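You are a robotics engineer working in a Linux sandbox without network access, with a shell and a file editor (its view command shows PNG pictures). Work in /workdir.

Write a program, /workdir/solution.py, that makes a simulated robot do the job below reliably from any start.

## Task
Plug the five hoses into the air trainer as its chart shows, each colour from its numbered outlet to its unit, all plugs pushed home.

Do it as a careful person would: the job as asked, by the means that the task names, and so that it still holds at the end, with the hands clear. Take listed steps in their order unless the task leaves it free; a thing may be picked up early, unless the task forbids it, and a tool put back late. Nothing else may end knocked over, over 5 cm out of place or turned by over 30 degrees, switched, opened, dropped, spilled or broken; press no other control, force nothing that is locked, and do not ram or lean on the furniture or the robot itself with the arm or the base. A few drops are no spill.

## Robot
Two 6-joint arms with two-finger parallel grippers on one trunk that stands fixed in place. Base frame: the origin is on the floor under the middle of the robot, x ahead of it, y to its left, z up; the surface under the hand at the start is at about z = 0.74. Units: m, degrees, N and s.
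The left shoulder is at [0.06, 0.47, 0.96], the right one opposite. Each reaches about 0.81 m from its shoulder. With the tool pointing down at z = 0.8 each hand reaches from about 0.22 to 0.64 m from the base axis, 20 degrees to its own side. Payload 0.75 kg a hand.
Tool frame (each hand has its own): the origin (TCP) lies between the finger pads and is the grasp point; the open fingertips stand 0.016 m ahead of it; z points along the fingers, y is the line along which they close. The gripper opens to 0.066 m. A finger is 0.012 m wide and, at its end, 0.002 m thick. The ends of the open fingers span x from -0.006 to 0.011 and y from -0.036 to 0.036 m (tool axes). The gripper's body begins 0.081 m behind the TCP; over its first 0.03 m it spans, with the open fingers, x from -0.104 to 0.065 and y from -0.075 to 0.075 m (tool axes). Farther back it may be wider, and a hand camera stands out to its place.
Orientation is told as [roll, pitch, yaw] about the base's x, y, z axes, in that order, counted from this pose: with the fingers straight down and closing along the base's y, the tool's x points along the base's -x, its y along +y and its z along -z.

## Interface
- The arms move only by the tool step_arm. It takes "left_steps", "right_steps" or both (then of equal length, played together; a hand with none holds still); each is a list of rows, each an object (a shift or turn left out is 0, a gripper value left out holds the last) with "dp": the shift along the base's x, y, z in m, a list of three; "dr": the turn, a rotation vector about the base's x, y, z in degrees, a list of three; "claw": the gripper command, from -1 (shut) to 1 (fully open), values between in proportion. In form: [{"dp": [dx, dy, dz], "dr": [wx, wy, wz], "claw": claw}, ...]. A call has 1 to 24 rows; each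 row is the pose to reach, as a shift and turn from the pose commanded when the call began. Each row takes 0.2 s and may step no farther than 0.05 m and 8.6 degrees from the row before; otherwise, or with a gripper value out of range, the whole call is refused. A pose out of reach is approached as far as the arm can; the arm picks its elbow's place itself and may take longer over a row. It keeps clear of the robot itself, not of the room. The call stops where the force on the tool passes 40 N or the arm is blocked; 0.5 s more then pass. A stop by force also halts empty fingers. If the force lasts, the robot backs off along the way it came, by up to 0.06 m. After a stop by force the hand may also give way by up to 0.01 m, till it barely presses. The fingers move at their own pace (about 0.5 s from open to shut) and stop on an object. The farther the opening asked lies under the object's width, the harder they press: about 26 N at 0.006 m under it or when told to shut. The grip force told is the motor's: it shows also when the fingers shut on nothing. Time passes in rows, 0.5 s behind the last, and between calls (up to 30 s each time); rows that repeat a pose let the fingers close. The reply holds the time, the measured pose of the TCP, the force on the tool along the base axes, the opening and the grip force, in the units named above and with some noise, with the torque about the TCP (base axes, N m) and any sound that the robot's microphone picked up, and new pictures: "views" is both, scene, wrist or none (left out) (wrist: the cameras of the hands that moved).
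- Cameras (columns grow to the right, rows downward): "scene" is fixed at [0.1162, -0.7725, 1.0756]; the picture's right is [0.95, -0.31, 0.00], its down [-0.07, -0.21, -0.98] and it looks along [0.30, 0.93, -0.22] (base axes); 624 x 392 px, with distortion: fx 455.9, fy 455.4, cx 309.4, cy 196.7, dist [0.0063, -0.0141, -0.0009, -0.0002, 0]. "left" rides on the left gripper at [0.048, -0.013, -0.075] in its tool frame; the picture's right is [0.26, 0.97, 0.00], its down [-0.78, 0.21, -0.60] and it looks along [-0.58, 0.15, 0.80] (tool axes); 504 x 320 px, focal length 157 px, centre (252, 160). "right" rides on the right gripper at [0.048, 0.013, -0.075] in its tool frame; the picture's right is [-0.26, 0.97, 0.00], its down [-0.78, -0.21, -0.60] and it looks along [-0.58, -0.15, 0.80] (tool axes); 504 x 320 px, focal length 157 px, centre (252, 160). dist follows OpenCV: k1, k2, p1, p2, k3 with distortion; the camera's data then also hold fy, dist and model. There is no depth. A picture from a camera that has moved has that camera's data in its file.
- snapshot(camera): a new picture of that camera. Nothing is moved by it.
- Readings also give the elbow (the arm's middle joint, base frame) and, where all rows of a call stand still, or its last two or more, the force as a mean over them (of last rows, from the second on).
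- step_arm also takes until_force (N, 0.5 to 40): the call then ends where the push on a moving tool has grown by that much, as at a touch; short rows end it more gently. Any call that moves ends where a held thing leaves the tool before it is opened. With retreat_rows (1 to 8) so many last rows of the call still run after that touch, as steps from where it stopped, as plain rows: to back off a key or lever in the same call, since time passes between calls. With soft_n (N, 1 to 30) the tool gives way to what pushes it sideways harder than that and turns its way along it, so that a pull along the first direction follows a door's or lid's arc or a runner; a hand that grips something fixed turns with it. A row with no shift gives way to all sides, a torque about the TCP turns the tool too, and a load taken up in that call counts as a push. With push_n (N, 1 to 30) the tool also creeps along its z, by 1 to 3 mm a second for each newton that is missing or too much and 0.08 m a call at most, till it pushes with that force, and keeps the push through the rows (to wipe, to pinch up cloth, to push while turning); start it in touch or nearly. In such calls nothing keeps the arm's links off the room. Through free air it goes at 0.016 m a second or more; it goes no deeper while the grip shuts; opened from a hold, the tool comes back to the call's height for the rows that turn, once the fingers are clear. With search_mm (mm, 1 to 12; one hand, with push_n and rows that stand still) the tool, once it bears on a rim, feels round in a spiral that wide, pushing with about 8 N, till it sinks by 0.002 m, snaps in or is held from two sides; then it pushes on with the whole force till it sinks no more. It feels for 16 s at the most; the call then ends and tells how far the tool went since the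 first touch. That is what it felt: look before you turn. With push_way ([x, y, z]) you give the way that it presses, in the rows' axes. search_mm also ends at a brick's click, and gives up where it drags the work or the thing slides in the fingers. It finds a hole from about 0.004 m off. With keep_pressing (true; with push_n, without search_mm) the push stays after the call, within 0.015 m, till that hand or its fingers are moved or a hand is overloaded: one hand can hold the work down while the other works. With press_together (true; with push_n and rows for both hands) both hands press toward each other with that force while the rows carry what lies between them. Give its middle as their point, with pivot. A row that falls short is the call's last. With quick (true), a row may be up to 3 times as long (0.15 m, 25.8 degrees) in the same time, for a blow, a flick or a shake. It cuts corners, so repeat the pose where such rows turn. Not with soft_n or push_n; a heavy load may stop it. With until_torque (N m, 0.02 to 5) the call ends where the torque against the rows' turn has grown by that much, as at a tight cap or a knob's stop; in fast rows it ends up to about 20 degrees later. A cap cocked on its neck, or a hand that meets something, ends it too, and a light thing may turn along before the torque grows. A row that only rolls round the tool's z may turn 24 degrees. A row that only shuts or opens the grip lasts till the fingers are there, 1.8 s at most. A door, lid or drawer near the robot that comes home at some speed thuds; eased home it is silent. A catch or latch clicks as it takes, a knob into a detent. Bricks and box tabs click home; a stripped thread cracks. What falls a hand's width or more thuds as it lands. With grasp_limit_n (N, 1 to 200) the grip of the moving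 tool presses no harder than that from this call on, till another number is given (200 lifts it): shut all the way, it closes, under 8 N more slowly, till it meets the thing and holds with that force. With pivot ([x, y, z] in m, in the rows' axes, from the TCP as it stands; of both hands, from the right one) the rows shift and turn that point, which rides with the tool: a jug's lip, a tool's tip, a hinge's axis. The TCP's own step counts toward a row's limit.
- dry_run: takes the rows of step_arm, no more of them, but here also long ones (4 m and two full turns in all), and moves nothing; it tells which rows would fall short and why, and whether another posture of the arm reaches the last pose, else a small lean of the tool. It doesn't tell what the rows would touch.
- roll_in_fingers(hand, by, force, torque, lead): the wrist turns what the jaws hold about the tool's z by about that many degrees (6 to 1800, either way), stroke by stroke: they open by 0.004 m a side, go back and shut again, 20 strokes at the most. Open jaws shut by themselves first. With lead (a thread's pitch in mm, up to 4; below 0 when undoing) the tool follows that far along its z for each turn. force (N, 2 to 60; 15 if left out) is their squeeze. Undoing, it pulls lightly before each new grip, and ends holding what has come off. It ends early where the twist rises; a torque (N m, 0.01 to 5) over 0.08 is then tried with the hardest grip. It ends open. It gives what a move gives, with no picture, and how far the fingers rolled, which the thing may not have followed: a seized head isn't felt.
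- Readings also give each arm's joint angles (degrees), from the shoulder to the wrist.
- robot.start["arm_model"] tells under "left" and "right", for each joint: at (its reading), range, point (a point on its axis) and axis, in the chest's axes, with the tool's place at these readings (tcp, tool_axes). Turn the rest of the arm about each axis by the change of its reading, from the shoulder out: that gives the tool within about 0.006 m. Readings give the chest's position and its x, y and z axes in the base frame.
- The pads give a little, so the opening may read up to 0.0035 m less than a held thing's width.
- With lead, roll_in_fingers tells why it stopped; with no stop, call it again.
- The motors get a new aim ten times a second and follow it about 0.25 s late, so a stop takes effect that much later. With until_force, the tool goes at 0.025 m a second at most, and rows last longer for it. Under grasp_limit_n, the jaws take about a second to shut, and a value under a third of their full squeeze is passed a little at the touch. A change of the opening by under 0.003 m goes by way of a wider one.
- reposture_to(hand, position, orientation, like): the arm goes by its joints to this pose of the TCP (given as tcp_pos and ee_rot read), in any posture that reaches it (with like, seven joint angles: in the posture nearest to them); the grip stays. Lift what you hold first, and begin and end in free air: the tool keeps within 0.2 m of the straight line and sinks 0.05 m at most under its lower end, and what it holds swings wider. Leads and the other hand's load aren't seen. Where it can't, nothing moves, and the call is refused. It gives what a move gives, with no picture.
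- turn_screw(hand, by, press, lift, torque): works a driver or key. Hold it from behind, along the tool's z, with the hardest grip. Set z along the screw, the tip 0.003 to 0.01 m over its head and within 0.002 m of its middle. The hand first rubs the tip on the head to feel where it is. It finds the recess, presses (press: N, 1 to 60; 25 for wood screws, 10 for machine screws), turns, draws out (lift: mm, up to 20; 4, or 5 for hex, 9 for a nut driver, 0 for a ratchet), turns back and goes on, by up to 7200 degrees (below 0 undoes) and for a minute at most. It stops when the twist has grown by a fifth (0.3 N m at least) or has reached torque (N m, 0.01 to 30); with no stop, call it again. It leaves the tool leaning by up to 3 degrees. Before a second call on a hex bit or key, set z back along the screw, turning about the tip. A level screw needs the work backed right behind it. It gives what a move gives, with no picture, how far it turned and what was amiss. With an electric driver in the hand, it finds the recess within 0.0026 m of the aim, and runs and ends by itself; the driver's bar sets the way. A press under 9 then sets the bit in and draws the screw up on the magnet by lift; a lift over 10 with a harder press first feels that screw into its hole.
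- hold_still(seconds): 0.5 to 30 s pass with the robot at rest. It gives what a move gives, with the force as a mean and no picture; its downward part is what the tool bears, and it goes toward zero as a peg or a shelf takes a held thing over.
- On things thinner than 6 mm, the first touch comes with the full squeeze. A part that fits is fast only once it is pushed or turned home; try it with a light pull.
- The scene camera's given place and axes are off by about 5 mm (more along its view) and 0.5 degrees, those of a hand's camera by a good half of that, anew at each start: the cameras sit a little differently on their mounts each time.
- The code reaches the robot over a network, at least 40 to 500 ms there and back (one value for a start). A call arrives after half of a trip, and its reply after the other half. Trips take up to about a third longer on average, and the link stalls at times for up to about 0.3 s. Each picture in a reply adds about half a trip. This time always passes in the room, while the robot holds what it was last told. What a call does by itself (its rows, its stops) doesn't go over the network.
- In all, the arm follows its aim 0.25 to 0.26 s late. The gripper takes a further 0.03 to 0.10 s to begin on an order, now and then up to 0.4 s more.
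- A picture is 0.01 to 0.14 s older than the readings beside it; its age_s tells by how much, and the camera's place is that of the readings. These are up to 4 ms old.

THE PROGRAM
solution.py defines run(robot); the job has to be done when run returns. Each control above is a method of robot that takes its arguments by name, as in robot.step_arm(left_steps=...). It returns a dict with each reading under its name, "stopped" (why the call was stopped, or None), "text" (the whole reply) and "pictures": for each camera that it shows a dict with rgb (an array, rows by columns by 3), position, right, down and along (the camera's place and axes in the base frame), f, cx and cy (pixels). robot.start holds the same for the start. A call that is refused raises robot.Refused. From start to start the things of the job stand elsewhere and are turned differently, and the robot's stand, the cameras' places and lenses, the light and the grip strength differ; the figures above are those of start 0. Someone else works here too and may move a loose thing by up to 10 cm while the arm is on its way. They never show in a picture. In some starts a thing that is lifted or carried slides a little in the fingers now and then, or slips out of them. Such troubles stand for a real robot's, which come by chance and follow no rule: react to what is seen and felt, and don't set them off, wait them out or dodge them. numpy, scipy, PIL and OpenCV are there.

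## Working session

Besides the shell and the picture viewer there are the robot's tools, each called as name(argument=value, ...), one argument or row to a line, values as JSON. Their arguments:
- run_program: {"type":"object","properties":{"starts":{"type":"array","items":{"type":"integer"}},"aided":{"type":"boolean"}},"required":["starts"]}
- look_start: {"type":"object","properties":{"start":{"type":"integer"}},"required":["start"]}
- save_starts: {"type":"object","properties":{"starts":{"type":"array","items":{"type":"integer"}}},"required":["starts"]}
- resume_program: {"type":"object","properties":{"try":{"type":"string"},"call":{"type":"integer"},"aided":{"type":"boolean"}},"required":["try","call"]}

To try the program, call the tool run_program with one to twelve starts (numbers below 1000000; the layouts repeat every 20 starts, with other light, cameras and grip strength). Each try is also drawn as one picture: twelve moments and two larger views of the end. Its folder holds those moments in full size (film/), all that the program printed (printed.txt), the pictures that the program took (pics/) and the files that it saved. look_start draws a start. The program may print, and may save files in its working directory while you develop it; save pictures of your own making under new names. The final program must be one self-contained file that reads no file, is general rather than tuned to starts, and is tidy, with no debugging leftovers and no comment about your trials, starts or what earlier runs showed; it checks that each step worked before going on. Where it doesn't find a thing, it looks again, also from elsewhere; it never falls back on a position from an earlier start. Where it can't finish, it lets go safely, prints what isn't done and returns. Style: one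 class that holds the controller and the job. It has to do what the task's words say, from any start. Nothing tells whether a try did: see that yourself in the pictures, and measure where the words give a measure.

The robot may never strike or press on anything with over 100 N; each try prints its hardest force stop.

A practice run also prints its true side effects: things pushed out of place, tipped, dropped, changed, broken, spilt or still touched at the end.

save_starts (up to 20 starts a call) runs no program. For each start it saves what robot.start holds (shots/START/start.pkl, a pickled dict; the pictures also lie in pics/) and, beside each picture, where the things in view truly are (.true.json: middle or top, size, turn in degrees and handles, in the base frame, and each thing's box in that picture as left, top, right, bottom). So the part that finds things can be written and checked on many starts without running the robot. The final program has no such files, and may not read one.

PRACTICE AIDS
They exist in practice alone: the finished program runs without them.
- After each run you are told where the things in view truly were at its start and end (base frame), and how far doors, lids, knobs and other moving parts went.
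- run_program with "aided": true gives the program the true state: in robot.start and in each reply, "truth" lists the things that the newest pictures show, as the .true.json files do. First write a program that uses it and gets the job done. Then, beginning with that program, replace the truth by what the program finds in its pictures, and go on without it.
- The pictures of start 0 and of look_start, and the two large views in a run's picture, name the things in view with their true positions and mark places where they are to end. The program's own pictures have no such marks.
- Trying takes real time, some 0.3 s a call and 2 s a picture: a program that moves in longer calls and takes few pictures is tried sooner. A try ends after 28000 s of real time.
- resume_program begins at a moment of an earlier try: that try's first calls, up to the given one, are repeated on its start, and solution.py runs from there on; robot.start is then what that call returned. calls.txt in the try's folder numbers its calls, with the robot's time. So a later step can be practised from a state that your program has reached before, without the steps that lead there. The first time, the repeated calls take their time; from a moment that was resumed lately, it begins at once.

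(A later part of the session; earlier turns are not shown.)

```bash
cd /workdir; cat src/00_head.py src/10_geom.py src/35_start.py
```

```text
"""Plug five hoses into the air trainer as its chart shows.

All planning is done in the trainer's frame: the origin lies on the table under
the middle outlet, x points into the sockets, y to the left and z up (metres).
Each hand camera locates itself against the trainer's printed features, which
corrects the arm's own, rather rough, pose readings.
"""
from contextlib import suppress
from itertools import combinations, permutations, product
from types import SimpleNamespace as Record

import cv2
import numpy as np
from scipy import ndimage
from scipy.optimize import linear_sum_assignment
from scipy.spatial.transform import Rotation


class HosePlugger:
    """The controller and the job."""

    HANDS = ("left", "right")

    # The trainer. Sockets are listed from left to right.
    SOCKET_Y = np.array([302.9, 227.9, 152.95, 72, 36, 0, -36, -72, -152, -232]) / 1000
    SOCKET_Z = 0.048
    OUTLETS = (3, 4, 5, 6, 7)
    UNITS = (0, 1, 2, 8, 9)
    CHART_X = 0.1163
    CHART_ROWS_Z = 0.2822 - 0.03518 * np.arange(5)

    # A plug as cylinders (from, to, radius) along its x: hose end, ferrule, body and pin.
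    PLUG = np.array([[-25, -22, 3.2], [-22, -12, 4.6], [-12, 12, 7.5], [12, 26, 2.7]]) / 1000
    TIP = np.array([0.026, 0.0, 0.0])
    PIN_LENGTH = 0.014
    REST_Z = 0.0075
    TAIL = np.array([-0.022, 0.0, 0.0])
    HOSE_LENGTH = 0.345
    HOSE_STEP = 0.0075

    # The space over the table as a grid of cells, and the x and y at which the table ends.
    CORNER = np.array([-0.3, -0.36, 0.0015])
    CELL = 0.003
    CELLS = (100, 266, 30)
    TABLE_EDGE = -0.3

    # Middle and half range of log(red / green), log(blue / green) and log(brightness),
    # all counted from the table's colour in the same picture.
    MATERIALS = {
        "red": ((1.0, 0.0, -0.6), (0.55, 0.25, 1.6)),
        "green": ((-0.55, -0.38, -0.5), (0.45, 0.36, 1.7)),
        "blue": ((-0.28, 0.66, -0.5), (0.25, 0.38, 1.6)),
        "yellow": ((0.3, -1.08, -0.2), (0.15, 0.48, 1.5)),
        "black": ((0.14, 0.06, -1.1), (0.1, 0.17, 0.95)),
        "brass": ((0.27, -0.33, 0.0), (0.17, 0.3, 1.3)),
        "steel": ((0.14, 0.03, 0.1), (0.09, 0.17, 0.75)),
        "table": ((0.0, 0.0, -0.2), (0.07, 0.09, 1.5)),
    }
    COLOURS = ("red", "green", "blue", "yellow", "black")
    SEEN = 0.25

    # One finger as three convex parts (mm, tool axes, y counted from its pad).
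    FINGER = (
        [[7.9, 0.8, 18.5], [-1.35, 0.1, 15.8], [-27.5, 7.45, -56.1], [18.75, 24.8, -35.7]],
        [[24.85, 16.5, -43.5], [26.4, 26.2, -44.5], [27.9, 26.2, -49.7], [26.0, 27.1, -54.7],
         [21.5, 27.1, -58.9], [20.0, 20.0, -37.85], [-29.2, 8.2, -57.5]],
        [[19.1, 27.2, -59.0], [18.8, 27.5, -82.2], [-18.5, 7.8, -59.3], [-19.4, 8.1, -96.1]],
    )
    # The gripper's body as boxes (lower and upper corner, tool axes).
    PALM = np.array([[[-30, -75, -111], [30, 75, -81]], [[-104, -30, -140], [-30, 30, -81]],
                     [[30, -40, -110], [70, 40, -62]]]) / 1000
    FULL_OPENING = 0.066
    TOOL_DOWN = np.diag([-1.0, 1.0, -1.0])
    JOINTS = [0, 1, 3, 4, 5, 6]
    STIFFNESS = np.array([70.0, 250.0, 300.0, 85.0, 130.0, 15.0])

    # Where the pads pinch a plug (tool axes), and the TCP's height while it carries one.
    PINCH = np.array([0.003, 0.0, 0.0118])
    CARRY_Z = 0.088
    APPROACH = 0.065
    DETOUR = 4.0
    FIRM = 0.01305
    BUMP = 25
    ROUNDS = 36

    def __init__(self, robot):
        self.robot = robot
        self.random = np.random.default_rng(0)
        self.edges = self.trainer_edges()
        self.base = self.frame(np.eye(3), [-0.52, 0.0, -0.74])
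        self.arms = [self.make_arm(hand) for hand in self.HANDS]
        self.chart = None
        self.views = []
        self.plugs = []
        self.hoses = {}
        self.plugged = {}
        self.unchecked = {}
        self.home = {}
        self.misses = []
        self.working = self.arms[0]
        self.troubles = (RuntimeError, ValueError, robot.Refused)
        self.socket_strains = {}
    # ---------------------------------------------------------------- geometry

    @staticmethod
    def frame(rotation, position):
        """A 4 x 4 pose."""
        pose = np.eye(4)
        pose[:3, :3], pose[:3, 3] = rotation, position
        return pose

    @classmethod
    def nudged(cls, pose, twist):
        """The pose shifted by twist[:3] and turned about its origin by twist[3:]."""
        turn = Rotation.from_rotvec(twist[3:]).as_matrix() if len(twist) > 3 else np.eye(3)
        return cls.frame(turn @ pose[:3, :3], pose[:3, 3] + twist[:3])

    @staticmethod
    def twist(start, end):
        """The shift and turn that take one pose to another."""
        turn = Rotation.from_matrix(end[:3, :3] @ start[:3, :3].T).as_rotvec()
        return np.r_[end[:3, 3] - start[:3, 3], turn]

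    @staticmethod
    def carry(pose, points):
        """Points given in a pose's frame, in the frame that the pose is given in."""
        return np.asarray(points) @ pose[:3, :3].T + pose[:3, 3]

    @staticmethod
    def unit(vectors):
        return vectors / (np.linalg.norm(vectors, axis=-1, keepdims=True) + 1e-12)

    @staticmethod
    def project(view, points, camera=None):
        """Pixels of points; those behind the camera land far outside the picture."""
        camera = view.camera if camera is None else camera
        local = (points - camera[..., None, :3, 3]) @ camera[..., :3, :3]
        return local[..., :2] / np.maximum(local[..., 2:], 1e-4) * view.focal + view.centre

    @staticmethod
    def sample(image, pixels):
        """Bilinear values of a float image; zero outside it."""
        flat = np.clip(pixels, -9, 9999).reshape(-1, 2).astype(np.float32)
        count = len(flat)
        grid = np.pad(flat, ((0, 1024 - count % 1024), (0, 0))).reshape(-1, 1024, 2)
        values = cv2.remap(image, grid, None, cv2.INTER_LINEAR)
        return values.reshape(-1, *image.shape[2:])[:count].reshape(pixels.shape[:-1] + image.shape[2:])

    @classmethod
    def hull_distance(cls, pixels, corners):
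        """Signed distance of pixels from the convex hull of corners, negative inside."""
        hull = corners[cv2.convexHull(corners.astype(np.float32), returnPoints=False)[:, 0]]
        normals = cls.unit(np.roll(hull, -1, 0) - hull)[:, ::-1] * [1, -1]
        return (pixels @ normals.T - (hull * normals).sum(1)).max(-1)

    @staticmethod
    def slopes(function, values, step):
        """A function's value and its derivatives (last axis) by finite differences."""
        here = function(values)
        steps = np.eye(len(values)) * step
        return here, np.stack([(function(values + s) - here) / s.sum() for s in steps], -1)

    def best_guess(self, score, mean, covariance, count, rounds=7):
        """Maximise a score by sampling ever more closely round the best samples."""
        zero = np.zeros(len(mean))
        guesses = mean + self.random.multivariate_normal(zero, covariance, count)
        for _ in range(rounds):
            best = guesses[np.argsort(-score(guesses))[:max(20, count // 60)]]
            spread = self.random.multivariate_normal(zero, 0.3 * np.cov(best.T), count // 2)
            guesses = np.vstack([best, best[self.random.integers(len(best), size=count // 2)] + spread])
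        return guesses[0]

    # -------------------------------------------------------------- kinematics

    def make_arm(self, hand):
        """Everything that is known about one arm."""
        start = self.robot.start
        model = start["arm_model"][hand]
        chest = self.frame(np.array(start["chest axes"]).T, start["chest position"])
        tool_axes = Rotation.from_matrix(np.array(model["tool_axes"]).T).as_matrix()
        arm = Record(
            name=hand,
            home_joints=np.radians(model["at"])[self.JOINTS],
            home=chest @ self.frame(tool_axes, model["tcp"]),
            limits=np.radians(model["range"])[self.JOINTS],
            points=self.carry(chest, np.array(model["point"])[self.JOINTS]),
            axes=self.unit(np.array(model["axis"])[self.JOINTS] @ chest[:3, :3].T),
            lead=np.zeros(6), fixes=[], weights=None, gram=None)
        self.note_readings(arm, start)
        picture = start["pictures"][hand]
        axes = Rotation.from_matrix(np.array([picture[k] for k in ("right", "down", "along")]).T)
        arm.mount = np.linalg.inv(arm.reading) @ self.frame(axes.as_matrix(), picture["position"])
        arm.side = np.sign(arm.points[0, 1])
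        return arm

    def note_readings(self, arm, reply):
        turn = Rotation.from_euler("xyz", reply[arm.name + "_ee_rot"], degrees=True).as_matrix()
        arm.reading = self.frame(turn @ self.TOOL_DOWN, reply[arm.name + "_tcp_pos"])
        told = np.radians(reply[arm.name + "_joint angles"])[self.JOINTS]
        arm.joints = self.inverse(arm, arm.reading, told)[0]
        arm.opening = reply[arm.name + "_width"]
        arm.force = np.array(reply.get(arm.name + "_mean force", reply[arm.name + "_ft_force"]))

    def forward(self, arm, joints):
        """The tool's pose as the motors would read it, and the Jacobian (base frame)."""
        turn, shift, axes, points = np.eye(3), np.zeros(3), [], []
        steps = Rotation.from_rotvec(arm.axes * (joints - arm.home_joints)[:, None]).as_matrix()
        for axis, point, step in zip(arm.axes, arm.points, steps):
            axes.append(turn @ axis)
            points.append(turn @ point + shift)
            turn, shift = turn @ step, shift + turn @ (point - step @ point)
        pose = self.frame(turn, shift) @ arm.home
        return pose, np.hstack([np.cross(axes, pose[:3, 3] - np.array(points)), axes]).T

    def inverse(self, arm, pose, joints):
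        """Joint angles near the given ones for a pose, and whether they reach it."""
        for _ in range(30):
            here, jacobian = self.forward(arm, joints)
            miss = self.twist(here, pose)
            if np.abs(miss).max() < 2e-5:
                break
            step = np.linalg.solve(jacobian.T @ jacobian + 1e-5 * np.eye(6), jacobian.T @ miss)
            joints = joints + step * min(1, 0.4 / np.abs(step).max())
        return joints, np.abs(miss).max() < 3e-4


    # ------------------------------------------------------------ getting ready

    def station(self, arm, x, y, z, tilt, heading=0.0, nearest=0.05):
        """A pose in the trainer's frame, kept on the arm's own side of the robot."""
        y = self.base[1, 3] + arm.side * max(arm.side * (y - self.base[1, 3]), nearest)
        return self.frame(self.attitude(tilt, heading), [x, y, z])

    def park(self, arm):
        """Take a hand out of the other one's way."""
        pose = self.station(arm, -0.15, 0.04 + 0.28 * arm.side, 0.23, -2, -20 * arm.side, 0.29)
        self.move(arm, pose, self.FULL_OPENING, 0.035)

    def within_reach(self, arm, pose):
        """The pose itself or, if the arm can't take it, the first on the way to an easy one."""
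        easy = self.station(arm, -0.15, np.clip(pose[1, 3], -0.25, 0.3), 0.16, 10, nearest=0.15)
        poses = (self.nudged(pose, share * self.twist(pose, easy)) for share in np.arange(0, 1, 0.05))
        return next((near for near in poses if self.strain(arm, near) < 6), easy)

    def look_at(self, arm, target, offset, tilt):
        """A view from about this offset, turned so that the target shows between the open fingers."""
        target = np.add(target, [0, -0.18 * arm.side * np.linalg.norm(offset), 0])
        place = self.station(arm, *(target + offset), tilt, nearest=0.02)[:3, 3]
        heading = np.degrees(np.arctan2(target[1] - place[1], max(target[0] - place[0], 0.05)))
        pose = self.frame(self.attitude(tilt, np.clip(heading, -40, 40)), place)
        self.move(arm, self.within_reach(arm, pose), self.FULL_OPENING)
        return self.look(arm)

    def check_camera(self, arm):
        """Hold the fingers up against the room and calibrate the hand's camera on them."""
        for heading, height in ((15, 1.15), (30, 1.2), (0, 1.22)):
            place = self.carry(self.base, [0.4, 0.4 * arm.side, height])
            self.move(arm, self.frame(self.attitude(55, heading * arm.side), place), 0.02, pace=0.035)
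            views = [self.photograph(arm)]
            self.set_opening(arm, self.FULL_OPENING)
            if self.calibrate_mount(arm, views + [self.photograph(arm)]):
                return
        raise RuntimeError(f"the {arm.name} camera doesn't show its fingers")

    def find_trainer(self, arm):
        """Look ahead for the trainer and tie the robot's base to it."""
        spread = np.diag([0.03, 0.07, 0.006, 0.04, 0.04, 0.04]) ** 2
        for aside, shift in ((0.05, 0.0), (0.1, 0.1), (0.2, -0.1), (0.0, 0.2), (0.3, -0.2)):
            self.move(arm, self.frame(self.attitude(30), self.carry(self.base, [0.36, aside * arm.side, 0.97])))
            view = self.photograph(arm)
            tool = self.nudged(self.tool(arm), np.array([0, shift, 0]))
            fit = self.fit_trainer(view, tool, spread, self.search_trainer(view, tool, spread))
            if fit and fit.matched > 250 and fit.share > 0.6:
                wrist = [0, 0, -0.2]
                self.base[:3, 3] += (self.carry(self.nudged(tool, fit.change), wrist)
                                     - self.carry(self.tool(arm), wrist))
                self.locate(view)
                return
        raise RuntimeError("the trainer wasn't found")

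    def study_trainer(self, arm, shift):
        """Views of the chart and of the units' labels on this arm's side."""
        views = [self.look_at(arm, [self.CHART_X, y, 0.21], np.add(offset, shift), tilt) for y, offset, tilt in (
            (0.03, [-0.22, 0, 0.09], 30), (-0.097, [-0.22, 0, 0.07], 30), (0.07 * arm.side - 0.03, [-0.19, 0, 0], 35))]
        views += [self.look_at(arm, [0, y, 0.078], np.add([-0.05, 0, 0.022], shift), 20)
                  for y in sorted(self.SOCKET_Y[list(self.UNITS)], key=abs) if y * arm.side > 0]
        self.park(arm)
        return [view for view in views if view.located]

    def flatten(self, views, x, y, z, width, height):
        """An upright picture, a pixel to the millimetre, of a patch that faces the robot."""
        rows, columns = np.mgrid[height / 2:-height / 2:-0.001, width / 2:-width / 2:-0.001]
        points = np.dstack([np.full_like(rows, x), y + columns, z + rows])

        def worth(view):
            pixels = self.project(view, points)
            size = cv2.contourArea(pixels[[0, 0, -1, -1], [0, -1, -1, 0]].astype(np.float32))
            return size * self.sample(view.clear, pixels).mean() ** 100

        view = max((view for view in views if view.camera[2, 3] > 0.2 or x < self.CHART_X), key=worth)
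        return self.sample(view.image, self.project(view, points))

    def word_shape(self, patch):
        """The ink of a word, cropped and scaled so that two prints of it look alike."""
        grey = patch.mean(2)
        ink = np.clip(1 - grey / (ndimage.grey_closing(grey, size=(3, 15)) + 1), 0, 1)
        rows, columns = (np.flatnonzero(sums >= 0.35 * np.percentile(sums, 90)) for sums in (ink.sum(1), ink.sum(0)))
        word = cv2.resize(ink[rows[0]:rows[-1] + 1, columns[0]:columns[-1] + 1], (48, 12),
                          interpolation=cv2.INTER_AREA)
        word = cv2.GaussianBlur(word, (0, 0), 0.8)
        return self.unit((word - word.mean(1, keepdims=True)).ravel())

    def read_chart(self, views):
        """Each colour's two sockets from left to right; None if the chart isn't read for sure."""
        labels = [self.word_shape(self.flatten(views, 0, self.SOCKET_Y[unit], 0.078, 0.058, 0.014))
                  for unit in self.UNITS]
        words, bars = [], []
        for z in self.CHART_ROWS_Z:
            words.append(self.word_shape(self.flatten(views, self.CHART_X, -0.097, z + 0.0045, 0.142, 0.033)))
            bar = self.flatten(views, self.CHART_X, 0.04, z, 0.04, 0.03) + 3
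            red, green, blue = np.log(np.median(bar[14:17], (0, 1)) / np.percentile(bar, 90, (0, 1)))
            bars.append(np.array([red - green, blue - green]) + self.MATERIALS["steel"][0][:2])
        hoses = np.array([self.MATERIALS[colour][0][:2] for colour in self.COLOURS])
        colours = np.linalg.norm(np.array(bars)[:, None] - hoses, axis=2).argmin(1)
        alike = np.array(words) @ np.array(labels).T
        units = linear_sum_assignment(alike, maximize=True)[1]
        self.log("chart", colours, np.array(bars).ravel(), units, alike.max(1), np.sort(alike, 1)[:, -2])
        if len(set(colours)) < 5 or np.sum((units == alike.argmax(1)) & (alike.max(1) > 0.45)) < 4:
            return None
        return {self.COLOURS[colour]: sorted((outlet, self.UNITS[unit]))
                for colour, outlet, unit in zip(colours, self.OUTLETS, units)}

    def get_ready(self):
        """Calibrate both cameras, find the trainer and read its chart."""
        for arm in self.arms:
            self.check_camera(arm)
        self.find_trainer(self.arms[0])
        for shift in ([0, 0, 0], [-0.025, 0.01, 0.01], [0.01, -0.01, 0.02]):
            views = [view for arm in self.arms for view in self.study_trainer(arm, shift)]
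            self.chart = len(views) > 7 and self.read_chart(views)
            if self.chart:
                return
        raise RuntimeError("the chart couldn't be read")
```

```bash
cd /workdir; cat src/40_see.py src/42_trace.py src/45_plugfit.py
```

```text
    # ------------------------------------------------------------ finding plugs

    def classify(self, view):
        """Give a view, for each material, how much each pixel looks like it."""
        pixels = self.project(view, np.mgrid[-0.28:-0.02:0.01, -0.28:0.42:0.01, 0:1].reshape(3, -1).T)
        seen = self.sample(view.clear, pixels) > 0.99
        table = np.median(self.sample(view.image, pixels[seen]), 0) if seen.any() else view.image.mean((0, 1))
        logs = np.log((cv2.GaussianBlur(view.image, (0, 0), 0.6) + 3) / (table + 3))
        tones = np.dstack([logs[..., 0] - logs[..., 1], logs[..., 2] - logs[..., 1], logs.mean(2)])
        view.shows = {name: (view.unhidden / (1 + (((tones - middle) / span) ** 2).sum(2) ** 3)).astype(np.float32)
                      for name, (middle, span) in self.MATERIALS.items()}
        grey = np.where(view.unhidden > 0, np.clip(200 + 60 * tones[..., 2], 0, 255), 200).astype(np.float32)
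        view.shows["black"] *= np.clip((cv2.medianBlur(grey.astype(np.uint8), 45) - grey - 3) / 12, 0, 1)
        for colour in self.COLOURS:
            view.shows[colour] = cv2.morphologyEx(view.shows[colour], cv2.MORPH_CLOSE, None)
        view.shows["hose"] = np.max([view.shows[colour] for colour in self.COLOURS], 0)
        view.covers = {colour: cv2.dilate(view.shows["hose"] - view.shows[colour], None) * (1 - view.shows[colour])
                       for colour in self.COLOURS}

    def likeness(self, view, colour, centres, axes):
        """How much a view looks like a plug of this colour at each centre and axis (0 to 1)."""
        sights = self.unit(view.camera[:3, 3] - centres)
        across = self.unit(np.cross(sights, axes))
        slant = (sights * axes).sum(1)
        slant = np.clip(slant / np.sqrt(1.01 - slant ** 2), -1.2, 1.2)[:, None, None]

        def share(image, spots, shift=0.0):
            along, aside = np.array(spots).T[..., None] / 1000
            points = centres[:, None] + (along + shift) * axes[:, None] + aside * across[:, None]
            return self.sample(image, self.project(view, points)).mean(1)

        own, brass, steel = (view.shows[name] for name in (colour, "brass", "steel"))
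        cover = view.covers[colour]
        rear, front = -0.003 * np.maximum(slant, 0), -0.003 * np.minimum(slant, 0)
        spots = [(x, y) for x in (-9, -3, 3, 9) for y in (-5, 0, 5)]
        body = share(own, spots) / np.maximum(1 - 0.8 * share(cover, spots), 0.5)
        ferrule = share(np.maximum(brass, 0.5 * np.maximum(steel, cover)),
                        [(x, y) for x in (-16, -19) for y in (-2, 0, 2)], rear)
        pin = share(np.maximum(steel, 0.5 * cover), [(17, 0), (20, 0), (22, 0)], front)
        around = (share(own, [(x, y) for x in (-7, 0, 7) for y in (-11, 11)])
                  + share(own, [(17, y) for y in (-6, 0, 6)], 2 * front)
                  + share(own, [(-17, y) for y in (-6, 0, 6)], rear)) / 3
        return body * (0.3 + 0.45 * ferrule + 0.25 * pin) * (1 - 0.7 * around)

    @staticmethod
    def direction(heading, rise):
        return np.stack([np.cos(heading) * np.cos(rise), np.sin(heading) * np.cos(rise), np.sin(rise)], -1)

    @classmethod
    def plug_pose(cls, centre, axis):
        """A plug's pose with its y level."""
        side = cls.unit(np.cross([0, 0, 1], axis))
        return cls.frame(np.c_[axis, side, np.cross(axis, side)], centre)

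    def carve(self, views, colours):
        """For each colour, how well all views agree that it fills each cell of the space over the table."""
        cells = (np.indices(self.CELLS).transpose(1, 2, 3, 0) * self.CELL + self.CORNER).astype(np.float32)
        weights = np.full(self.CELLS, 0.1, np.float32)
        sums = {colour: weights * np.float32(np.log(0.3)) for colour in colours}
        for view in views:
            camera = view.camera.astype(np.float32)
            pixels = self.project(view, cells, camera).astype(np.float32)
            weight = self.sample(view.clear, pixels) * 0.1 / ((cells - camera[:3, 3]) ** 2).sum(-1)
            weights = weights + weight
            for colour in colours:
                # Another hose may hide this one, and a thin yellow one blurs into the tone of brass.
                shown = np.max([view.shows[colour], 0.35 * view.shows["hose"],
                                0.5 * view.shows["brass"] * (colour == "yellow")], 0)
                sums[colour] += weight * self.sample(np.log(0.04 + shown), pixels)
        return {colour: np.exp(total / weights) for colour, total in sums.items()}

    def agreement(self, views, colour, known, values):
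        """How much the views look like one more plug at each row of x, y, z, heading and rise (0 to 1)."""
        centres, axes = values[:, :3], self.direction(values[:, 3], values[:, 4])
        total, weights, doubt = 0.0, 0.04, 0.0
        for view in views:
            eye = view.camera[:3, 3]
            pixels = self.project(view, centres + np.array([-0.018, -0.006, 0, 0.006, 0.018])[:, None, None] * axes)
            seen = self.sample(view.unhidden, pixels)
            weight = seen.min(0) * 0.01 / ((centres - eye) ** 2).sum(1) ** 2
            for pose in known:
                weight *= np.linalg.norm(np.cross(pose[:3, 3] - eye, self.unit(centres - eye)), axis=1) > 0.01
            total, weights = total + weight * self.likeness(view, colour, centres, axes), weights + weight
            doubt = doubt + (seen - self.sample(view.shows[colour] + view.covers[colour], pixels))[1:4].mean(0) ** 2
        sunk = self.REST_Z + 0.01 * np.abs(axes[:, 2]) - centres[:, 2]
        in_trainer = centres[:, 0] + 0.024 * np.abs(axes[:, 0])
        return (total / weights / (1 + doubt) - np.interp(sunk, [-0.1, -0.008, 0, 0.01], [0.2, 0.09, 0, 0.3])
                - 50 * np.maximum(in_trainer, 0))

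    def spot_plug(self, views, colour, space, known):
        """The likeliest plug of one colour besides the known ones: its pose and score."""
        thick = ndimage.uniform_filter(space, (5, 5, 3), mode="constant")
        peaks = np.argwhere(thick == ndimage.maximum_filter(thick, (1, 1, 7)))
        centres = peaks * self.CELL + self.CORNER
        worth = thick[tuple(peaks.T)] - 2 * centres[:, 2]
        for pose in known:
            worth[np.linalg.norm(centres - pose[:3, 3], axis=1) < 0.015] = 0
        turns = np.mgrid[0:2 * np.pi:np.pi / 12, -0.5:0.6:0.5].reshape(2, -1).T
        guesses = np.c_[np.repeat(centres[np.argsort(-worth)[:300]], len(turns), 0), np.tile(turns, (300, 1))]

        def score(values):
            return self.agreement(views, colour, known, values)

        scores, found = score(guesses), []
        for _ in range(3):
            first = guesses[scores.argmax()]
            found.append(self.best_guess(score, first, np.diag([0.002, 0.002, 0.004, 0.12, 0.2]) ** 2, 500, 6))
            scores[np.linalg.norm(guesses[:, :3] - first[:3], axis=1) < 0.01] = -1
        scores = score(np.array(found))
        best = found[scores.argmax()]
        return self.plug_pose(best[:3], self.direction(*best[3:])), scores.max()

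    def grow(self, space, paths, scores, goal, left):
        """Lengthen the candidate paths of a hose by one step, keeping the best that can still reach a goal."""
        bends = np.mgrid[-0.6:0.61:0.15, -0.5:0.51:0.25].reshape(2, -1).T
        ways = self.unit(paths[:, -1] - paths[:, -2])
        sides = self.unit(np.cross([0, 0, 1], ways))
        ways = self.unit(ways[:, None] + bends @ np.stack([sides, np.cross(ways, sides)], 1))
        points = paths[:, -1:] + self.HOSE_STEP * ways
        x, y, z = points.transpose(2, 0, 1)
        found = ndimage.map_coordinates(space, ((points - self.CORNER) / self.CELL).T, order=1, cval=0.25).T
        astray = np.max([(0.002 - z) * (np.minimum(x, y) > self.TABLE_EDGE), z - 0.075, x + 0.01, y - 0.43,
                         0.3 * (np.linalg.norm(points - goal, axis=2) - left)], 0, initial=0)
        scores = scores[:, None] + found - bends ** 2 @ [0.7, 1.2] - 0.8 * np.abs(z) - 200 * astray
        order, points = np.argsort(-scores, None), points.reshape(-1, 3)
        cells = np.floor(points[order] / [0.004, 0.004, 0.008]) @ [1, 1e3, 1e6]
        keep = order[np.sort(np.unique(cells, return_index=True)[1])[:500]]
        paths = np.concatenate([paths[keep // len(bends)], points[keep, None]], 1)
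        apart = np.linalg.norm((paths[:, :-3] - paths[:, -1:]) * [1, 1, 0.4], axis=2).min(1, initial=1)
        return paths, scores.ravel()[keep] - found.ravel()[keep] * np.interp(apart, [0.005, 0.009], [0.8, 0])

    def trace_hose(self, space, start, end=None):
        """Follow a hose from one plug, to the other if that is known: rows of x, y, z and support, and a score."""
        space = ndimage.gaussian_filter(space, 0.6)
        space[-8:] = 0
        stub = self.TAIL - np.outer([-1, 0, 1, 2], [self.HOSE_STEP, 0, 0])
        ending = self.carry(start if end is None else end, stub[:0:-1])
        paths, scores, finished = self.carry(start, stub[None, :2]), np.zeros(1), []
        longest = self.HOSE_LENGTH + (0 if end is None else 0.04)
        for length in np.arange(self.HOSE_STEP, longest, self.HOSE_STEP):
            left = np.inf if end is None else max(longest - length - 0.025, 0.02)
            paths, scores = self.grow(space, paths, scores, ending[0], left)
            miss = 0 if end is None else np.maximum(np.linalg.norm(paths[:, -3:] - ending, axis=2) - 0.004, 0).sum(1)
            means = (scores - 100 * miss) * self.HOSE_STEP / length
            finished.append((means.max(), paths[means.argmax(), 1:]))
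        score, path = max(finished[-1 if end is None else -11:], key=lambda item: item[0])
        return np.c_[path, ndimage.map_coordinates(space, ((path - self.CORNER) / self.CELL).T, order=1)], score

    def study(self, views, colours=COLOURS):
        """Work out from views where the loose plugs lie and how the hoses run."""
        self.views, self.plugs = views, [plug for plug in self.plugs if plug.colour not in colours]
        for colour, space in self.carve(views, colours).items():
            self.hoses.pop(colour, None)
            ends = [Record(pose=self.socket_pose(socket), score=None)
                    for socket in self.chart[colour] if socket in self.plugged]
            while len(ends) < 2:
                pose, score = self.spot_plug(views, colour, space, [end.pose for end in ends])
                ends.append(Record(pose=pose, score=score))
            first, second = ends
            if first.score is not None and first.score < self.SEEN:
                continue
            hose, fit = self.trace_hose(space, first.pose, second.pose)
            if second.score is not None and second.score < 0.55:
                free, free_fit = self.trace_hose(space, first.pose)
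                self.log("  doubt", colour, self.show(second.pose), "%.2f fit %.2f free %.2f" % (second.score, fit, free_fit), free[-1])
                if second.score - 2 * max(free_fit - fit, 0) < self.SEEN:
                    axis = self.unit((free[-1] - free[-4])[:3] * [1, 1, 0])
                    hose, second.score = free, 0.0
                    second.pose = self.plug_pose(free[-1, :3] - self.TAIL[0] * axis, axis)
            self.hoses[colour] = hose
            self.plugs += [Record(colour=colour, pose=end.pose, score=end.score, hose=points, fit=fit, twin=twin.pose)
                           for end, twin, points in ((first, second, hose), (second, first, hose[::-1]))
                           if end.score is not None]
    # ------------------------------------------------------- a plug's exact pose

    def plug_outlines(self, view, camera, pose):
        """The rim points of each of a plug's cylinders in a picture."""
        angles = np.linspace(0, 2 * np.pi, 20, endpoint=False)
        return [self.project(view, self.carry(pose, np.vstack(
            [np.c_[np.full(20, x), radius * np.cos(angles), radius * np.sin(angles)] for x in ends])), camera)
            for *ends, radius in self.PLUG]

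    def plug_layers(self, view, camera, pose, pixels):
        """The share of each pixel that shows each cylinder and, last, the background."""
        outlines = self.plug_outlines(view, camera, pose)
        eye = (camera[:3, 3] - pose[:3, 3]) @ pose[:3, 0]
        layers = np.ones((len(outlines) + 1, *pixels.shape[:-1]))
        for part in np.argsort(np.maximum(self.PLUG[:, 0] - eye, eye - self.PLUG[:, 1])):
            layers[part] = layers[-1] * (0.5 - 0.5 * np.tanh(self.hull_distance(pixels, outlines[part]) / 0.8))
            layers[-1] -= layers[part]
        return layers

    def plug_evidence(self, view, camera, pose):
        """Normal equations that draw a plug's outlines onto the colour edges near them."""
        corners = np.vstack(self.plug_outlines(view, camera, pose))
        left, top = np.maximum(corners.min(0) - 6, 0).astype(int)
        right, bottom = np.minimum(corners.max(0) + 7, view.image.shape[1::-1]).astype(int)
        if right < left + 8 or bottom < top + 8 or (right - left) * (bottom - top) > 30000:
            return np.zeros((6, 6)), np.zeros(6)
        pixels = np.stack(np.meshgrid(np.arange(left, right), np.arange(top, bottom)), -1).astype(float)
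        image = view.image[top:bottom, left:right]
        image = (image - 0.5 * image.mean(2, keepdims=True)) / (image.mean() + 10)
        layers, slope = self.slopes(lambda change: self.plug_layers(
            view, camera, pose @ self.nudged(np.eye(4), change), pixels), np.zeros(6), 1e-5)
        cores = [layer[..., None] ** 4 + 1e-12 for layer in layers]
        colours = np.array([cv2.GaussianBlur(image * core, (0, 0), 1.3)
                            / cv2.GaussianBlur(core, (0, 0), 1.3)[..., None] for core in cores])
        miss = image - (colours * layers[..., None]).sum(0)
        slope = np.einsum("lyxc,lyxp->yxcp", colours, slope)
        trust = view.unhidden[top:bottom, left:right] * (layers[0] < 0.03) / (1 + (miss ** 2).sum(2) / 0.25 ** 2)
        weighted = (slope * trust[..., None, None]).reshape(-1, 6).T / 0.25 ** 2
        return weighted @ slope.reshape(-1, 6), weighted @ miss.ravel()

    def fit_plug(self, sights, expected, spread, rounds=10):
        """A plug's pose from (view, camera) pairs; the spread round the expected pose is in its own axes."""
        pose, precision = expected, np.diag(np.array(spread) ** -2.0)
        for _ in range(rounds):
            evidence = [self.plug_evidence(view, camera, pose) for view, camera in sights]
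            information = sum(item[0] for item in evidence) + precision
            pull = sum(item[1] for item in evidence) + precision @ self.twist(np.eye(4), np.linalg.inv(pose) @ expected)
            change = np.linalg.solve(information, pull)
            pose = pose @ self.nudged(np.eye(4), 1.6 * change)
            if np.abs(change * [1, 1, 1, 0, 0.02, 0.02]).max() < 2e-5:
                break
        return pose
```

```bash
cd /workdir; cat src/50_plan.py
```

```text
    # ----------------------------------------------------------------- planning

    def fixtures(self):
        """Boxes (lower and upper corner) round what the hands must keep clear of."""
        boxes = [[[0, -0.276, 0], [0.12, 0.345, 0.095]],
                 [[0.01, -0.095, 0], [0.12, 0.095, 0.125]],
                 [[0.11, -0.18, 0], [0.13, 0.245, 0.35]],
                 [[-0.13, 0.445, 0], [0.2, 0.8, 0.18]],
                 [[-0.3, 0.475, 0], [0.2, 0.8, 0.03]],
                 self.carry(self.base, [[-1, -1, 0], [0.2, 1, 0.83]])]
        boxes += [[[0.012, y - 0.018, 0], [0.045, y + 0.018, 0.165]] for y in self.SOCKET_Y[list(self.UNITS)]]
        return np.array(boxes)

    def clearance(self, pose, opening):
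        """The least distance from the gripper to the fixtures, and from its body to the hoses."""
        grid = np.mgrid[0:1:6j, 0:1:7j, 0:1:3j].reshape(3, -1).T
        palm = self.carry(pose, np.vstack([low + grid * (high - low) for low, high in self.PALM]))
        corners = np.vstack(self.FINGER) / 1000 + [0, opening / 2, 0]
        corners = np.vstack([corners, (corners + corners[0]) / 2])
        points = np.vstack([palm, self.carry(pose, np.vstack([corners, corners * [1, -1, 1]]))])[:, None]
        boxes = self.fixtures()
        gaps = np.maximum(np.maximum(boxes[:, 0] - points, points - boxes[:, 1]), 0)
        over_hoses = palm[:, 2] - np.interp(palm[:, 0], [-0.13, -0.07], [0.015, 0.055])
        return min(np.linalg.norm(gaps, axis=2).min(), over_hoses.min())

    def strain(self, arm, pose):
        """How awkward a pose is for an arm; infinite if it can't be taken."""
        gap = self.clearance(pose, 0.03)
        joints = self.posture_for(arm, pose) if gap > 0.002 else None
        if joints is None:
            return np.inf
        shoulder, elbow, roll, wrist, spin = np.abs(np.degrees(joints[1:]))
        excess = [(shoulder - 60) / 5, (60 - elbow) / 18, (roll - 80) / 30, (24 - wrist) / 8,
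                  (spin - 155) / 12, (0.01 - gap) / 0.008]
        return np.sum(np.maximum(excess, 0) ** 2)

    def hold_for(self, tilt, along=0.0):
        """A plug's pose in the tool's frame when the fingers take it with this tilt."""
        turn = self.attitude(tilt).T
        return self.frame(turn, self.PINCH + (0.003 - along) * turn[:, 0])

    def tool_for(self, plug_pose, hold, lean):
        """The tool's pose that has a held plug at this pose, leaning sideways round the plug."""
        roll = Rotation.from_euler("x", lean, degrees=True).as_matrix()
        return plug_pose @ self.frame(roll, np.zeros(3)) @ np.linalg.inv(hold)

    def socket_pose(self, socket, depth=PIN_LENGTH):
        """The pose of a plug whose tip is this deep in a socket."""
        return self.frame(np.eye(3), np.array([depth, self.SOCKET_Y[socket], self.SOCKET_Z]) - self.TIP)

    def easiest_lean(self, arm, plug_pose, hold, leans):
        """The least strain with which an arm has a held plug at a pose, and the lean for it."""
        return min((self.strain(arm, self.tool_for(plug_pose, hold, lean)) + 0.3 * (lean / max(leans)) ** 2, lean)
                   for lean in leans)

    def socket_lean(self, arm, socket, hold):
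        return self.easiest_lean(arm, self.socket_pose(socket), hold, range(-24, 25, 8))

    def socket_strain(self, arm, socket, tilt):
        key = arm.name, socket, tilt
        if key not in self.socket_strains:
            self.socket_strains[key] = self.socket_lean(arm, socket, self.hold_for(tilt))[0]
        return self.socket_strains[key]

    def arm_for(self, y):
        """The arm on whose side a place lies."""
        return max(self.arms, key=lambda arm: arm.side * (y - self.base[1, 3]))

    def plug_balls(self, pose, give):
        """Balls (x, y, z, radius and how far they may be pushed) that stand for a plug."""
        spots = np.array([[-18, 0, 0, 4.6], [-6, 0, 0, 7.5], [0, 0, 0, 7.5], [6, 0, 0, 7.5], [22, 0, 0, 3]]) / 1000
        return np.c_[self.carry(pose, spots[:, :3]), spots[:, 3], np.full(len(spots), give)]

    def obstacles(self, plug, spared=slice(0)):
        """Balls for the other plugs and for the hoses, less a stretch of the plug's own."""
        balls = [self.plug_balls(self.socket_pose(socket), 0.0003) for socket in self.plugged]
        balls += [self.plug_balls(other.pose, 0.008) for other in self.plugs if other is not plug]
        for colour, hose in self.hoses.items():
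            points = (np.delete(plug.hose, spared, 0) if colour == plug.colour else hose)[:, :3]
            free = np.linalg.norm(points[:, None] - self.anchors(colour), axis=2).min(1, initial=1)
            give = np.interp(free, [0, 0.02, 0.06], [0.0005, 0.003, 0.015])
            balls.append(np.c_[points, np.full(len(points), self.PLUG[0, 2]), give])
        return np.vstack(balls)

    def anchors(self, colour):
        """The points at which seated plugs hold a hose."""
        return np.reshape([self.carry(self.socket_pose(socket), self.TAIL)
                           for socket in self.chart[colour] if socket in self.plugged], (-1, 3))

    def loops(self):
        """The hoses that are plugged in at both ends."""
        return [hose for colour, hose in self.hoses.items() if len(self.anchors(colour)) == 2]

    @staticmethod
    def inside(loop, points):
        """How far points lie, seen from above, within a loop that stands out from the trainer."""
        outline = np.vstack([loop[:, :2], loop[[-1, 0], :2] + [1, 0]]).astype(np.float32)
        return np.array([cv2.pointPolygonTest(outline, point, True) for point in points[:, :2].tolist()])

    def snag(self, plug):
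        """The last point at which a plug's hose runs under a loop that it would also have to go over; else 0."""
        way = np.linspace(self.socket_pose(plug.socket)[:3, 3], self.carry(plug.pose, [0.006, 0, 0]), 40)
        chain, last = np.vstack([way + [0, 0, 1], way[-1], plug.hose[:, :3]]), 0
        for loop in self.loops():
            crossings = np.flatnonzero(np.diff(self.inside(loop, chain) > 0))
            nearest = np.linalg.norm(chain[crossings, None, :2] - loop[:, :2], axis=2).argmin(1)
            under = chain[crossings, 2] < np.minimum(loop[nearest, 2], 0.025)
            last = np.max(crossings[under & (np.cumsum(~under) > 0)] - len(way) + 1, initial=last)
        return last

    @staticmethod
    def hindrance(pose, opening, balls):
        """How much the fingers would catch or push aside on coming down to a pose."""
        x, y, z = ((balls[:, :3] - pose[:3, 3]) @ pose[:3, :3]).T
        radius, give = balls[:, 3:].T
        height = np.maximum(0.017 - z, 0)
        inside = np.array([x + 0.003, 0.009 - x, opening / 2 + 0.002 - np.abs(y)]) + radius
        caught = np.clip((inside.min(0) + 0.003) / 0.006, 0, 1) ** 2
        pushed = np.maximum((inside + np.outer([0.36, 0.28, 0.44], height)).min(0) + 0.001, 0) / give
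        reached = np.clip((0.017 - z + radius) / 0.004, 0, 1)
        return 11 * (caught * reached).max() + (pushed * reached).max()

    def lying(self, plug):
        """Where to aim for a plug: rather too low and too level than otherwise."""
        x, y, z = plug.pose[:3, 3]
        return self.plug_pose([x, y, max(z - 0.002, self.REST_Z)], self.unit(plug.pose[:3, 0] * [1, 1, 0.5]))

    def best_grip(self, grips, arms, extra):
        """The cheapest grip, with the arm for it; extra(arm, grip) is a further cost."""
        best, strains = Record(cost=25.0, arm=None), {}
        for grip in sorted(grips, key=lambda grip: grip.cost):
            for arm in arms:
                if grip.cost < best.cost and arm.side * (grip.pose[1, 3] - self.base[1, 3]) > -0.13:
                    cost, key = grip.cost + extra(arm, grip), (arm.name, grip.pose.tobytes())
                    if cost < best.cost and key not in strains:
                        strains[key] = self.strain(arm, grip.pose)
                        if strains[key] < np.inf:
                            strains[key] += 0.2 * self.strain(arm, self.backed(grip.pose, self.APPROACH))
                    if cost + strains.get(key, 0) < best.cost:
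                        best = Record(**{**vars(grip), "arm": arm, "cost": cost + strains[key]})
        return best if best.arm else None

    def plan_grip(self, plug, arms):
        """The best grip on a plug; its socket is None if that hand can only bring it nearer."""
        balls, lying, grips = self.obstacles(plug), self.lying(plug), []
        for tilt, lean, along in product((26, 20, 33, 40, 10, -5, -20), range(-14, 15, 7), (0, -0.003, 0.003)):
            pose = self.tool_for(lying, self.hold_for(tilt, along), lean)
            cost, opening = min((self.hindrance(pose, opening, balls) + 60 * (0.03 - opening), opening)
                                for opening in (0.03, 0.025, 0.021))
            cost += 0.03 * abs(tilt - 26) + 1.5 * (lean / 14) ** 2 + 150 * abs(along)
            grips.append(Record(plug=plug, pose=pose, opening=opening, tilt=tilt, cost=cost, pull=None))

        def onward(arm, grip):
            strain = self.socket_strain(arm, plug.socket, grip.tilt)
            return strain if strain < 2.5 else self.DETOUR

        grip = self.best_grip(grips, arms, onward)
        if grip:
            grip.socket = plug.socket if onward(grip.arm, grip) < self.DETOUR else None
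        return grip

    def awkwardness(self, plug, centres):
        """What speaks against a plug lying at each of these places until it is taken."""
        balls = self.obstacles(plug, slice(36))
        gaps = np.linalg.norm(centres[:, None, :2] - balls[:, :2], axis=2).min(1)
        outside = np.maximum([-0.22, -0.25] - centres[:, :2], centres[:, :2] - [-0.12, 0.37])
        return (4 * np.clip((0.04 - gaps) / 0.03, 0, 1) + 80 * np.maximum(outside, 0).sum(1)
                + 6 * sum(self.inside(loop, centres) > 0 for loop in self.loops()))

    def plan_pull(self, plug, index):
        """The best way to pull at one point of a plug's hose: its cost, and the shift and turn.

        A hose whose other end is seated springs back from a straight pull, so it is swung aside.
        """
        point, centre, behind = plug.hose[index, :3], plug.pose[:3, 3], index * self.HOSE_STEP
        headings, lengths, turns = np.mgrid[0.375:1.63:0.125, 0.04:0.131:0.03, -1:1.1:0.5].reshape(3, -1)
        pulls = np.c_[self.direction(np.pi * headings, 0 * headings) * lengths[:, None], np.outer(turns, [0, 0, 1])]
        ends, swings = point + pulls[:, :3], Rotation.from_rotvec(pulls[:, 3:] * (1 - 3 * behind))
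        centres = centre + (ends + swings.apply(centre - point) - centre) * (1 - 1.5 * behind)
        costs = (self.awkwardness(plug, centres) + 8 * lengths + 0.3 * np.abs(turns) + 20 * np.maximum(centres[:, 0] + 0.17, 0)
                 + 500 * np.maximum(np.maximum([-0.27, -0.28] - ends[:, :2], ends[:, :2] - [-0.08, 0.38]), 0).sum(1))
        side = 0
        for y in self.anchors(plug.colour)[:, 1]:
            side = np.sign(self.SOCKET_Y[plug.socket] - y)
            costs += 20 * np.maximum(0.14 - side * (centres[:, 1] - y), 0)
        costs += 1.5 * (1 - swings.apply(plug.pose[:3, 0]) @ self.direction(1.4 * side, 0))
        tracks = (point + np.linspace(0, 1, 9)[:, None, None] * pulls[:, :3])[..., None, :2]
        for colour, hose in self.hoses.items():
            span = np.linalg.norm(ends[:, None] - self.anchors(colour), axis=2).sum(1)
            if colour == plug.colour:
                costs += 200 * np.maximum(span + behind + 0.04 - self.HOSE_LENGTH, 0)
            else:
                met = np.linalg.norm(tracks - hose[:, :2], axis=3).min((0, 2)) < 0.012
                costs += met * (0.7 + 200 * np.maximum(span + 0.04 - self.HOSE_LENGTH, 0))
        return costs.min(), pulls[costs.argmin()]

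    def plan_tug(self, plug, arms):
        """The best grip on the hose of a plug that can't be taken, to draw it into the open."""
        grips, snag = [], self.snag(plug)
        for index in range(2, 28):
            x, y, z, support = plug.hose[index]
            if support < 0.2 or z > 0.05 or min(x, y) < self.TABLE_EDGE + 0.01:
                continue
            pull_cost, pull = self.plan_pull(plug, index)
            balls = self.obstacles(plug, slice(index - 2, index + 3))
            axis = self.unit((plug.hose[index - 2] - plug.hose[index + 2])[:3] * [1, 1, 0])
            for way, tilt, lean in product((axis, -axis), (30, 15, 0, -15), (-8, 0, 8)):
                if way[0] > -0.4:
                    lying = self.plug_pose([x, y, max(z - 0.005, 0.0045)], way)
                    pose = self.tool_for(lying, self.hold_for(tilt, 0.003), lean)
                    cost = (self.DETOUR - support + pull_cost + self.hindrance(pose, 0.02, balls) + 6 * (index < snag + 2)
                            + 0.05 * index + 0.02 * abs(tilt - 15) + 0.15 * abs(lean) + self.bad_luck(plug, pose))
                    grips.append(Record(plug=plug, pose=pose, opening=0.02, cost=cost, pull=pull))
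        grips = sorted(grips, key=lambda grip: grip.cost)[:150]
        return self.best_grip(grips, arms, lambda arm, grip: self.strain(arm, self.nudged(grip.pose, grip.pull)))

    def bad_luck(self, plug, pose):
        """A cost for the grips that have already been tried on this hose near a pose."""
        return 3 * sum(colour == plug.colour and np.linalg.norm(place - pose[:3, 3]) < 0.015
                       for colour, place in self.misses)

    def socket_for(self, plug):
        """The free socket of a plug's colour, or of two the one that leaves its hose untwisted."""
        free = [socket for socket in self.chart[plug.colour] if socket not in self.plugged]
        x, y = np.diff(plug.hose[:, :2], axis=0).T
        headings = np.unwrap(np.arctan2(y, x))
        return free[0 if headings[-1] > headings[0] else -1]

    def landing(self, plug):
        """Where a loose hose's other end comes to lie if this one is plugged in first, and how bad that is.

        It stays in the open if the hose's bend leans to this end, and this end is drawn outwards;
        else it slides up to the trainer.
        """
        outward, goal = 1 if plug.socket == self.chart[plug.colour][0] else -1, self.SOCKET_Y[plug.socket]
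        bend, spread = plug.hose[len(plug.hose) // 2, :3], outward * (goal - plug.pose[1, 3])
        leans = outward * sum((bend - end[:3, 3]) @ end[:3, 1] for end in (plug.pose, plug.twin)) > 0
        x = max(0.55 * plug.pose[0, 3] - 0.4 * spread - 0.03, -0.15) if leans else -0.045
        return np.array([[x, goal - 0.115 * outward]]), 4 * (not leans) + np.interp(spread, [-0.06, 0, 0.06], [9, 2, 0])

    def harm(self, colour, plug):
        """How much the hose of one colour would sweep over a loose plug or come to hang in its way."""
        left, right = self.SOCKET_Y[self.chart[colour]]
        loop = np.array([[-0.06, left], [-0.14, (left + right) / 2], [-0.14, right + 0.03], [-0.06, right]])
        (x, y), (landing, cost) = plug.pose[:2, 3], self.landing(plug)
        start = min(other.pose[1, 3] for other in self.plugs if other.colour == colour)
        return (np.interp(self.inside(loop, np.array([[x, y]]))[0], [-0.02, 0.005], [0, 4])
                + np.interp(min(abs(y - left), abs(y - right)), [0.02, 0.04], [4, 0]) * (x > -0.075)
                + max(4 - cost, 0) * (self.inside(loop, landing)[0] > 0)
                + 3 * (right + 0.06 < y < start) + (y < start))

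    def drawbacks(self):
        """For each loose plug, what speaks against plugging it in before the others.

        A hose that is begun is finished at once. Otherwise the order of the hoses that does the least harm
        is followed, each hose being begun with the end that leaves the other one in the open.
        """
        colours = sorted({plug.colour for plug in self.plugs})
        harms = {(first, later): sum(self.harm(first, plug) for plug in self.plugs if plug.colour == later)
                 for first, later in permutations(colours, 2)}
        orders = {order: sum(map(harms.get, combinations(order, 2))) for order in permutations(colours)}
        for plug in self.plugs:
            landing, cost = self.landing(plug)
            harm = min(harm for order, harm in orders.items() if order[0] == plug.colour) - min(orders.values())
            yield -12.0 if len(self.anchors(plug.colour)) else (
                2.5 * harm + cost + 4 * any(self.inside(loop, landing)[0] > 0 for loop in self.loops()))

    def choose(self):
        """The grip to take next, on a plug or on its hose; None if there is none."""
        best, least = None, np.inf
        for plug in self.plugs:
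            plug.socket = self.socket_for(plug)
        for drawback, plug in sorted(zip(self.drawbacks(), self.plugs), key=lambda pair: pair[0]):
            rank = drawback + 2 * (1 - plug.score)
            if plug.score and rank < least:
                grip = self.plan_grip(plug, self.arms)
                self.log(" ", plug.colour, plug.socket, self.show(plug.pose), "score %.2f drawback %.1f snag %d" % (plug.score, drawback, self.snag(plug)), grip and "%s t%d o%.3f s%s cost %.1f" % (grip.arm.name, grip.tilt, grip.opening, grip.socket, grip.cost))
                cost = grip and rank + grip.cost + self.bad_luck(plug, grip.pose) + 9 * bool(self.snag(plug))
                if grip and cost < least:
                    best, least = grip, cost
            rank += sum(colour == plug.colour for colour, _ in self.misses)
            if rank + self.DETOUR < least:
                grip = self.plan_tug(plug, self.arms)
                self.log("  tug", plug.colour, grip and "%s at %s by %s cost %.1f" % (grip.arm.name, grip.pose[:3, 3] * 1000, grip.pull[[0, 1, 5]] * [1000, 1000, 57], grip.cost))
                if grip and rank + grip.cost < least:
                    best, least = grip, rank + grip.cost
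        return best

    def resting_place(self, grip, hold):
        """Where and with what lean to lay a plug so that the hand nearest to its socket can take it well."""
        plug, taker = grip.plug, self.arm_for(self.SOCKET_Y[grip.plug.socket])
        middle = self.tool(grip.arm)[1, 3] if taker is grip.arm else self.base[1, 3] + 0.025 * taker.side
        centres = np.mgrid[-0.2:-0.09:0.02, -0.06:0.061:0.02, 0:1].reshape(3, -1).T + [0, middle, self.REST_Z]
        spans = np.linalg.norm(centres[:, None] - self.anchors(plug.colour), axis=2).sum(1)
        costs = (self.awkwardness(plug, centres) + np.abs(centres[:, :2] - [-0.14, middle]) @ [5, 10]
                 + 100 * np.maximum(spans - 0.25, 0))
        places = []
        for index in np.argsort(costs)[:25]:
            heading = np.clip(3 * (centres[index, 1] - plug.twin[1, 3]), -0.5, 0.5)
            pose = self.plug_pose(centres[index], self.direction(heading, 0))
            strain, lean = self.easiest_lean(grip.arm, pose, hold, (-16, 0, 16))
            strain += min(self.easiest_lean(taker, pose, self.hold_for(33), (-16, 0, 16))[0], 9)
            places.append((costs[index] + strain, pose, lean))
        return min(places, key=lambda place: place[0])[1:]
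```

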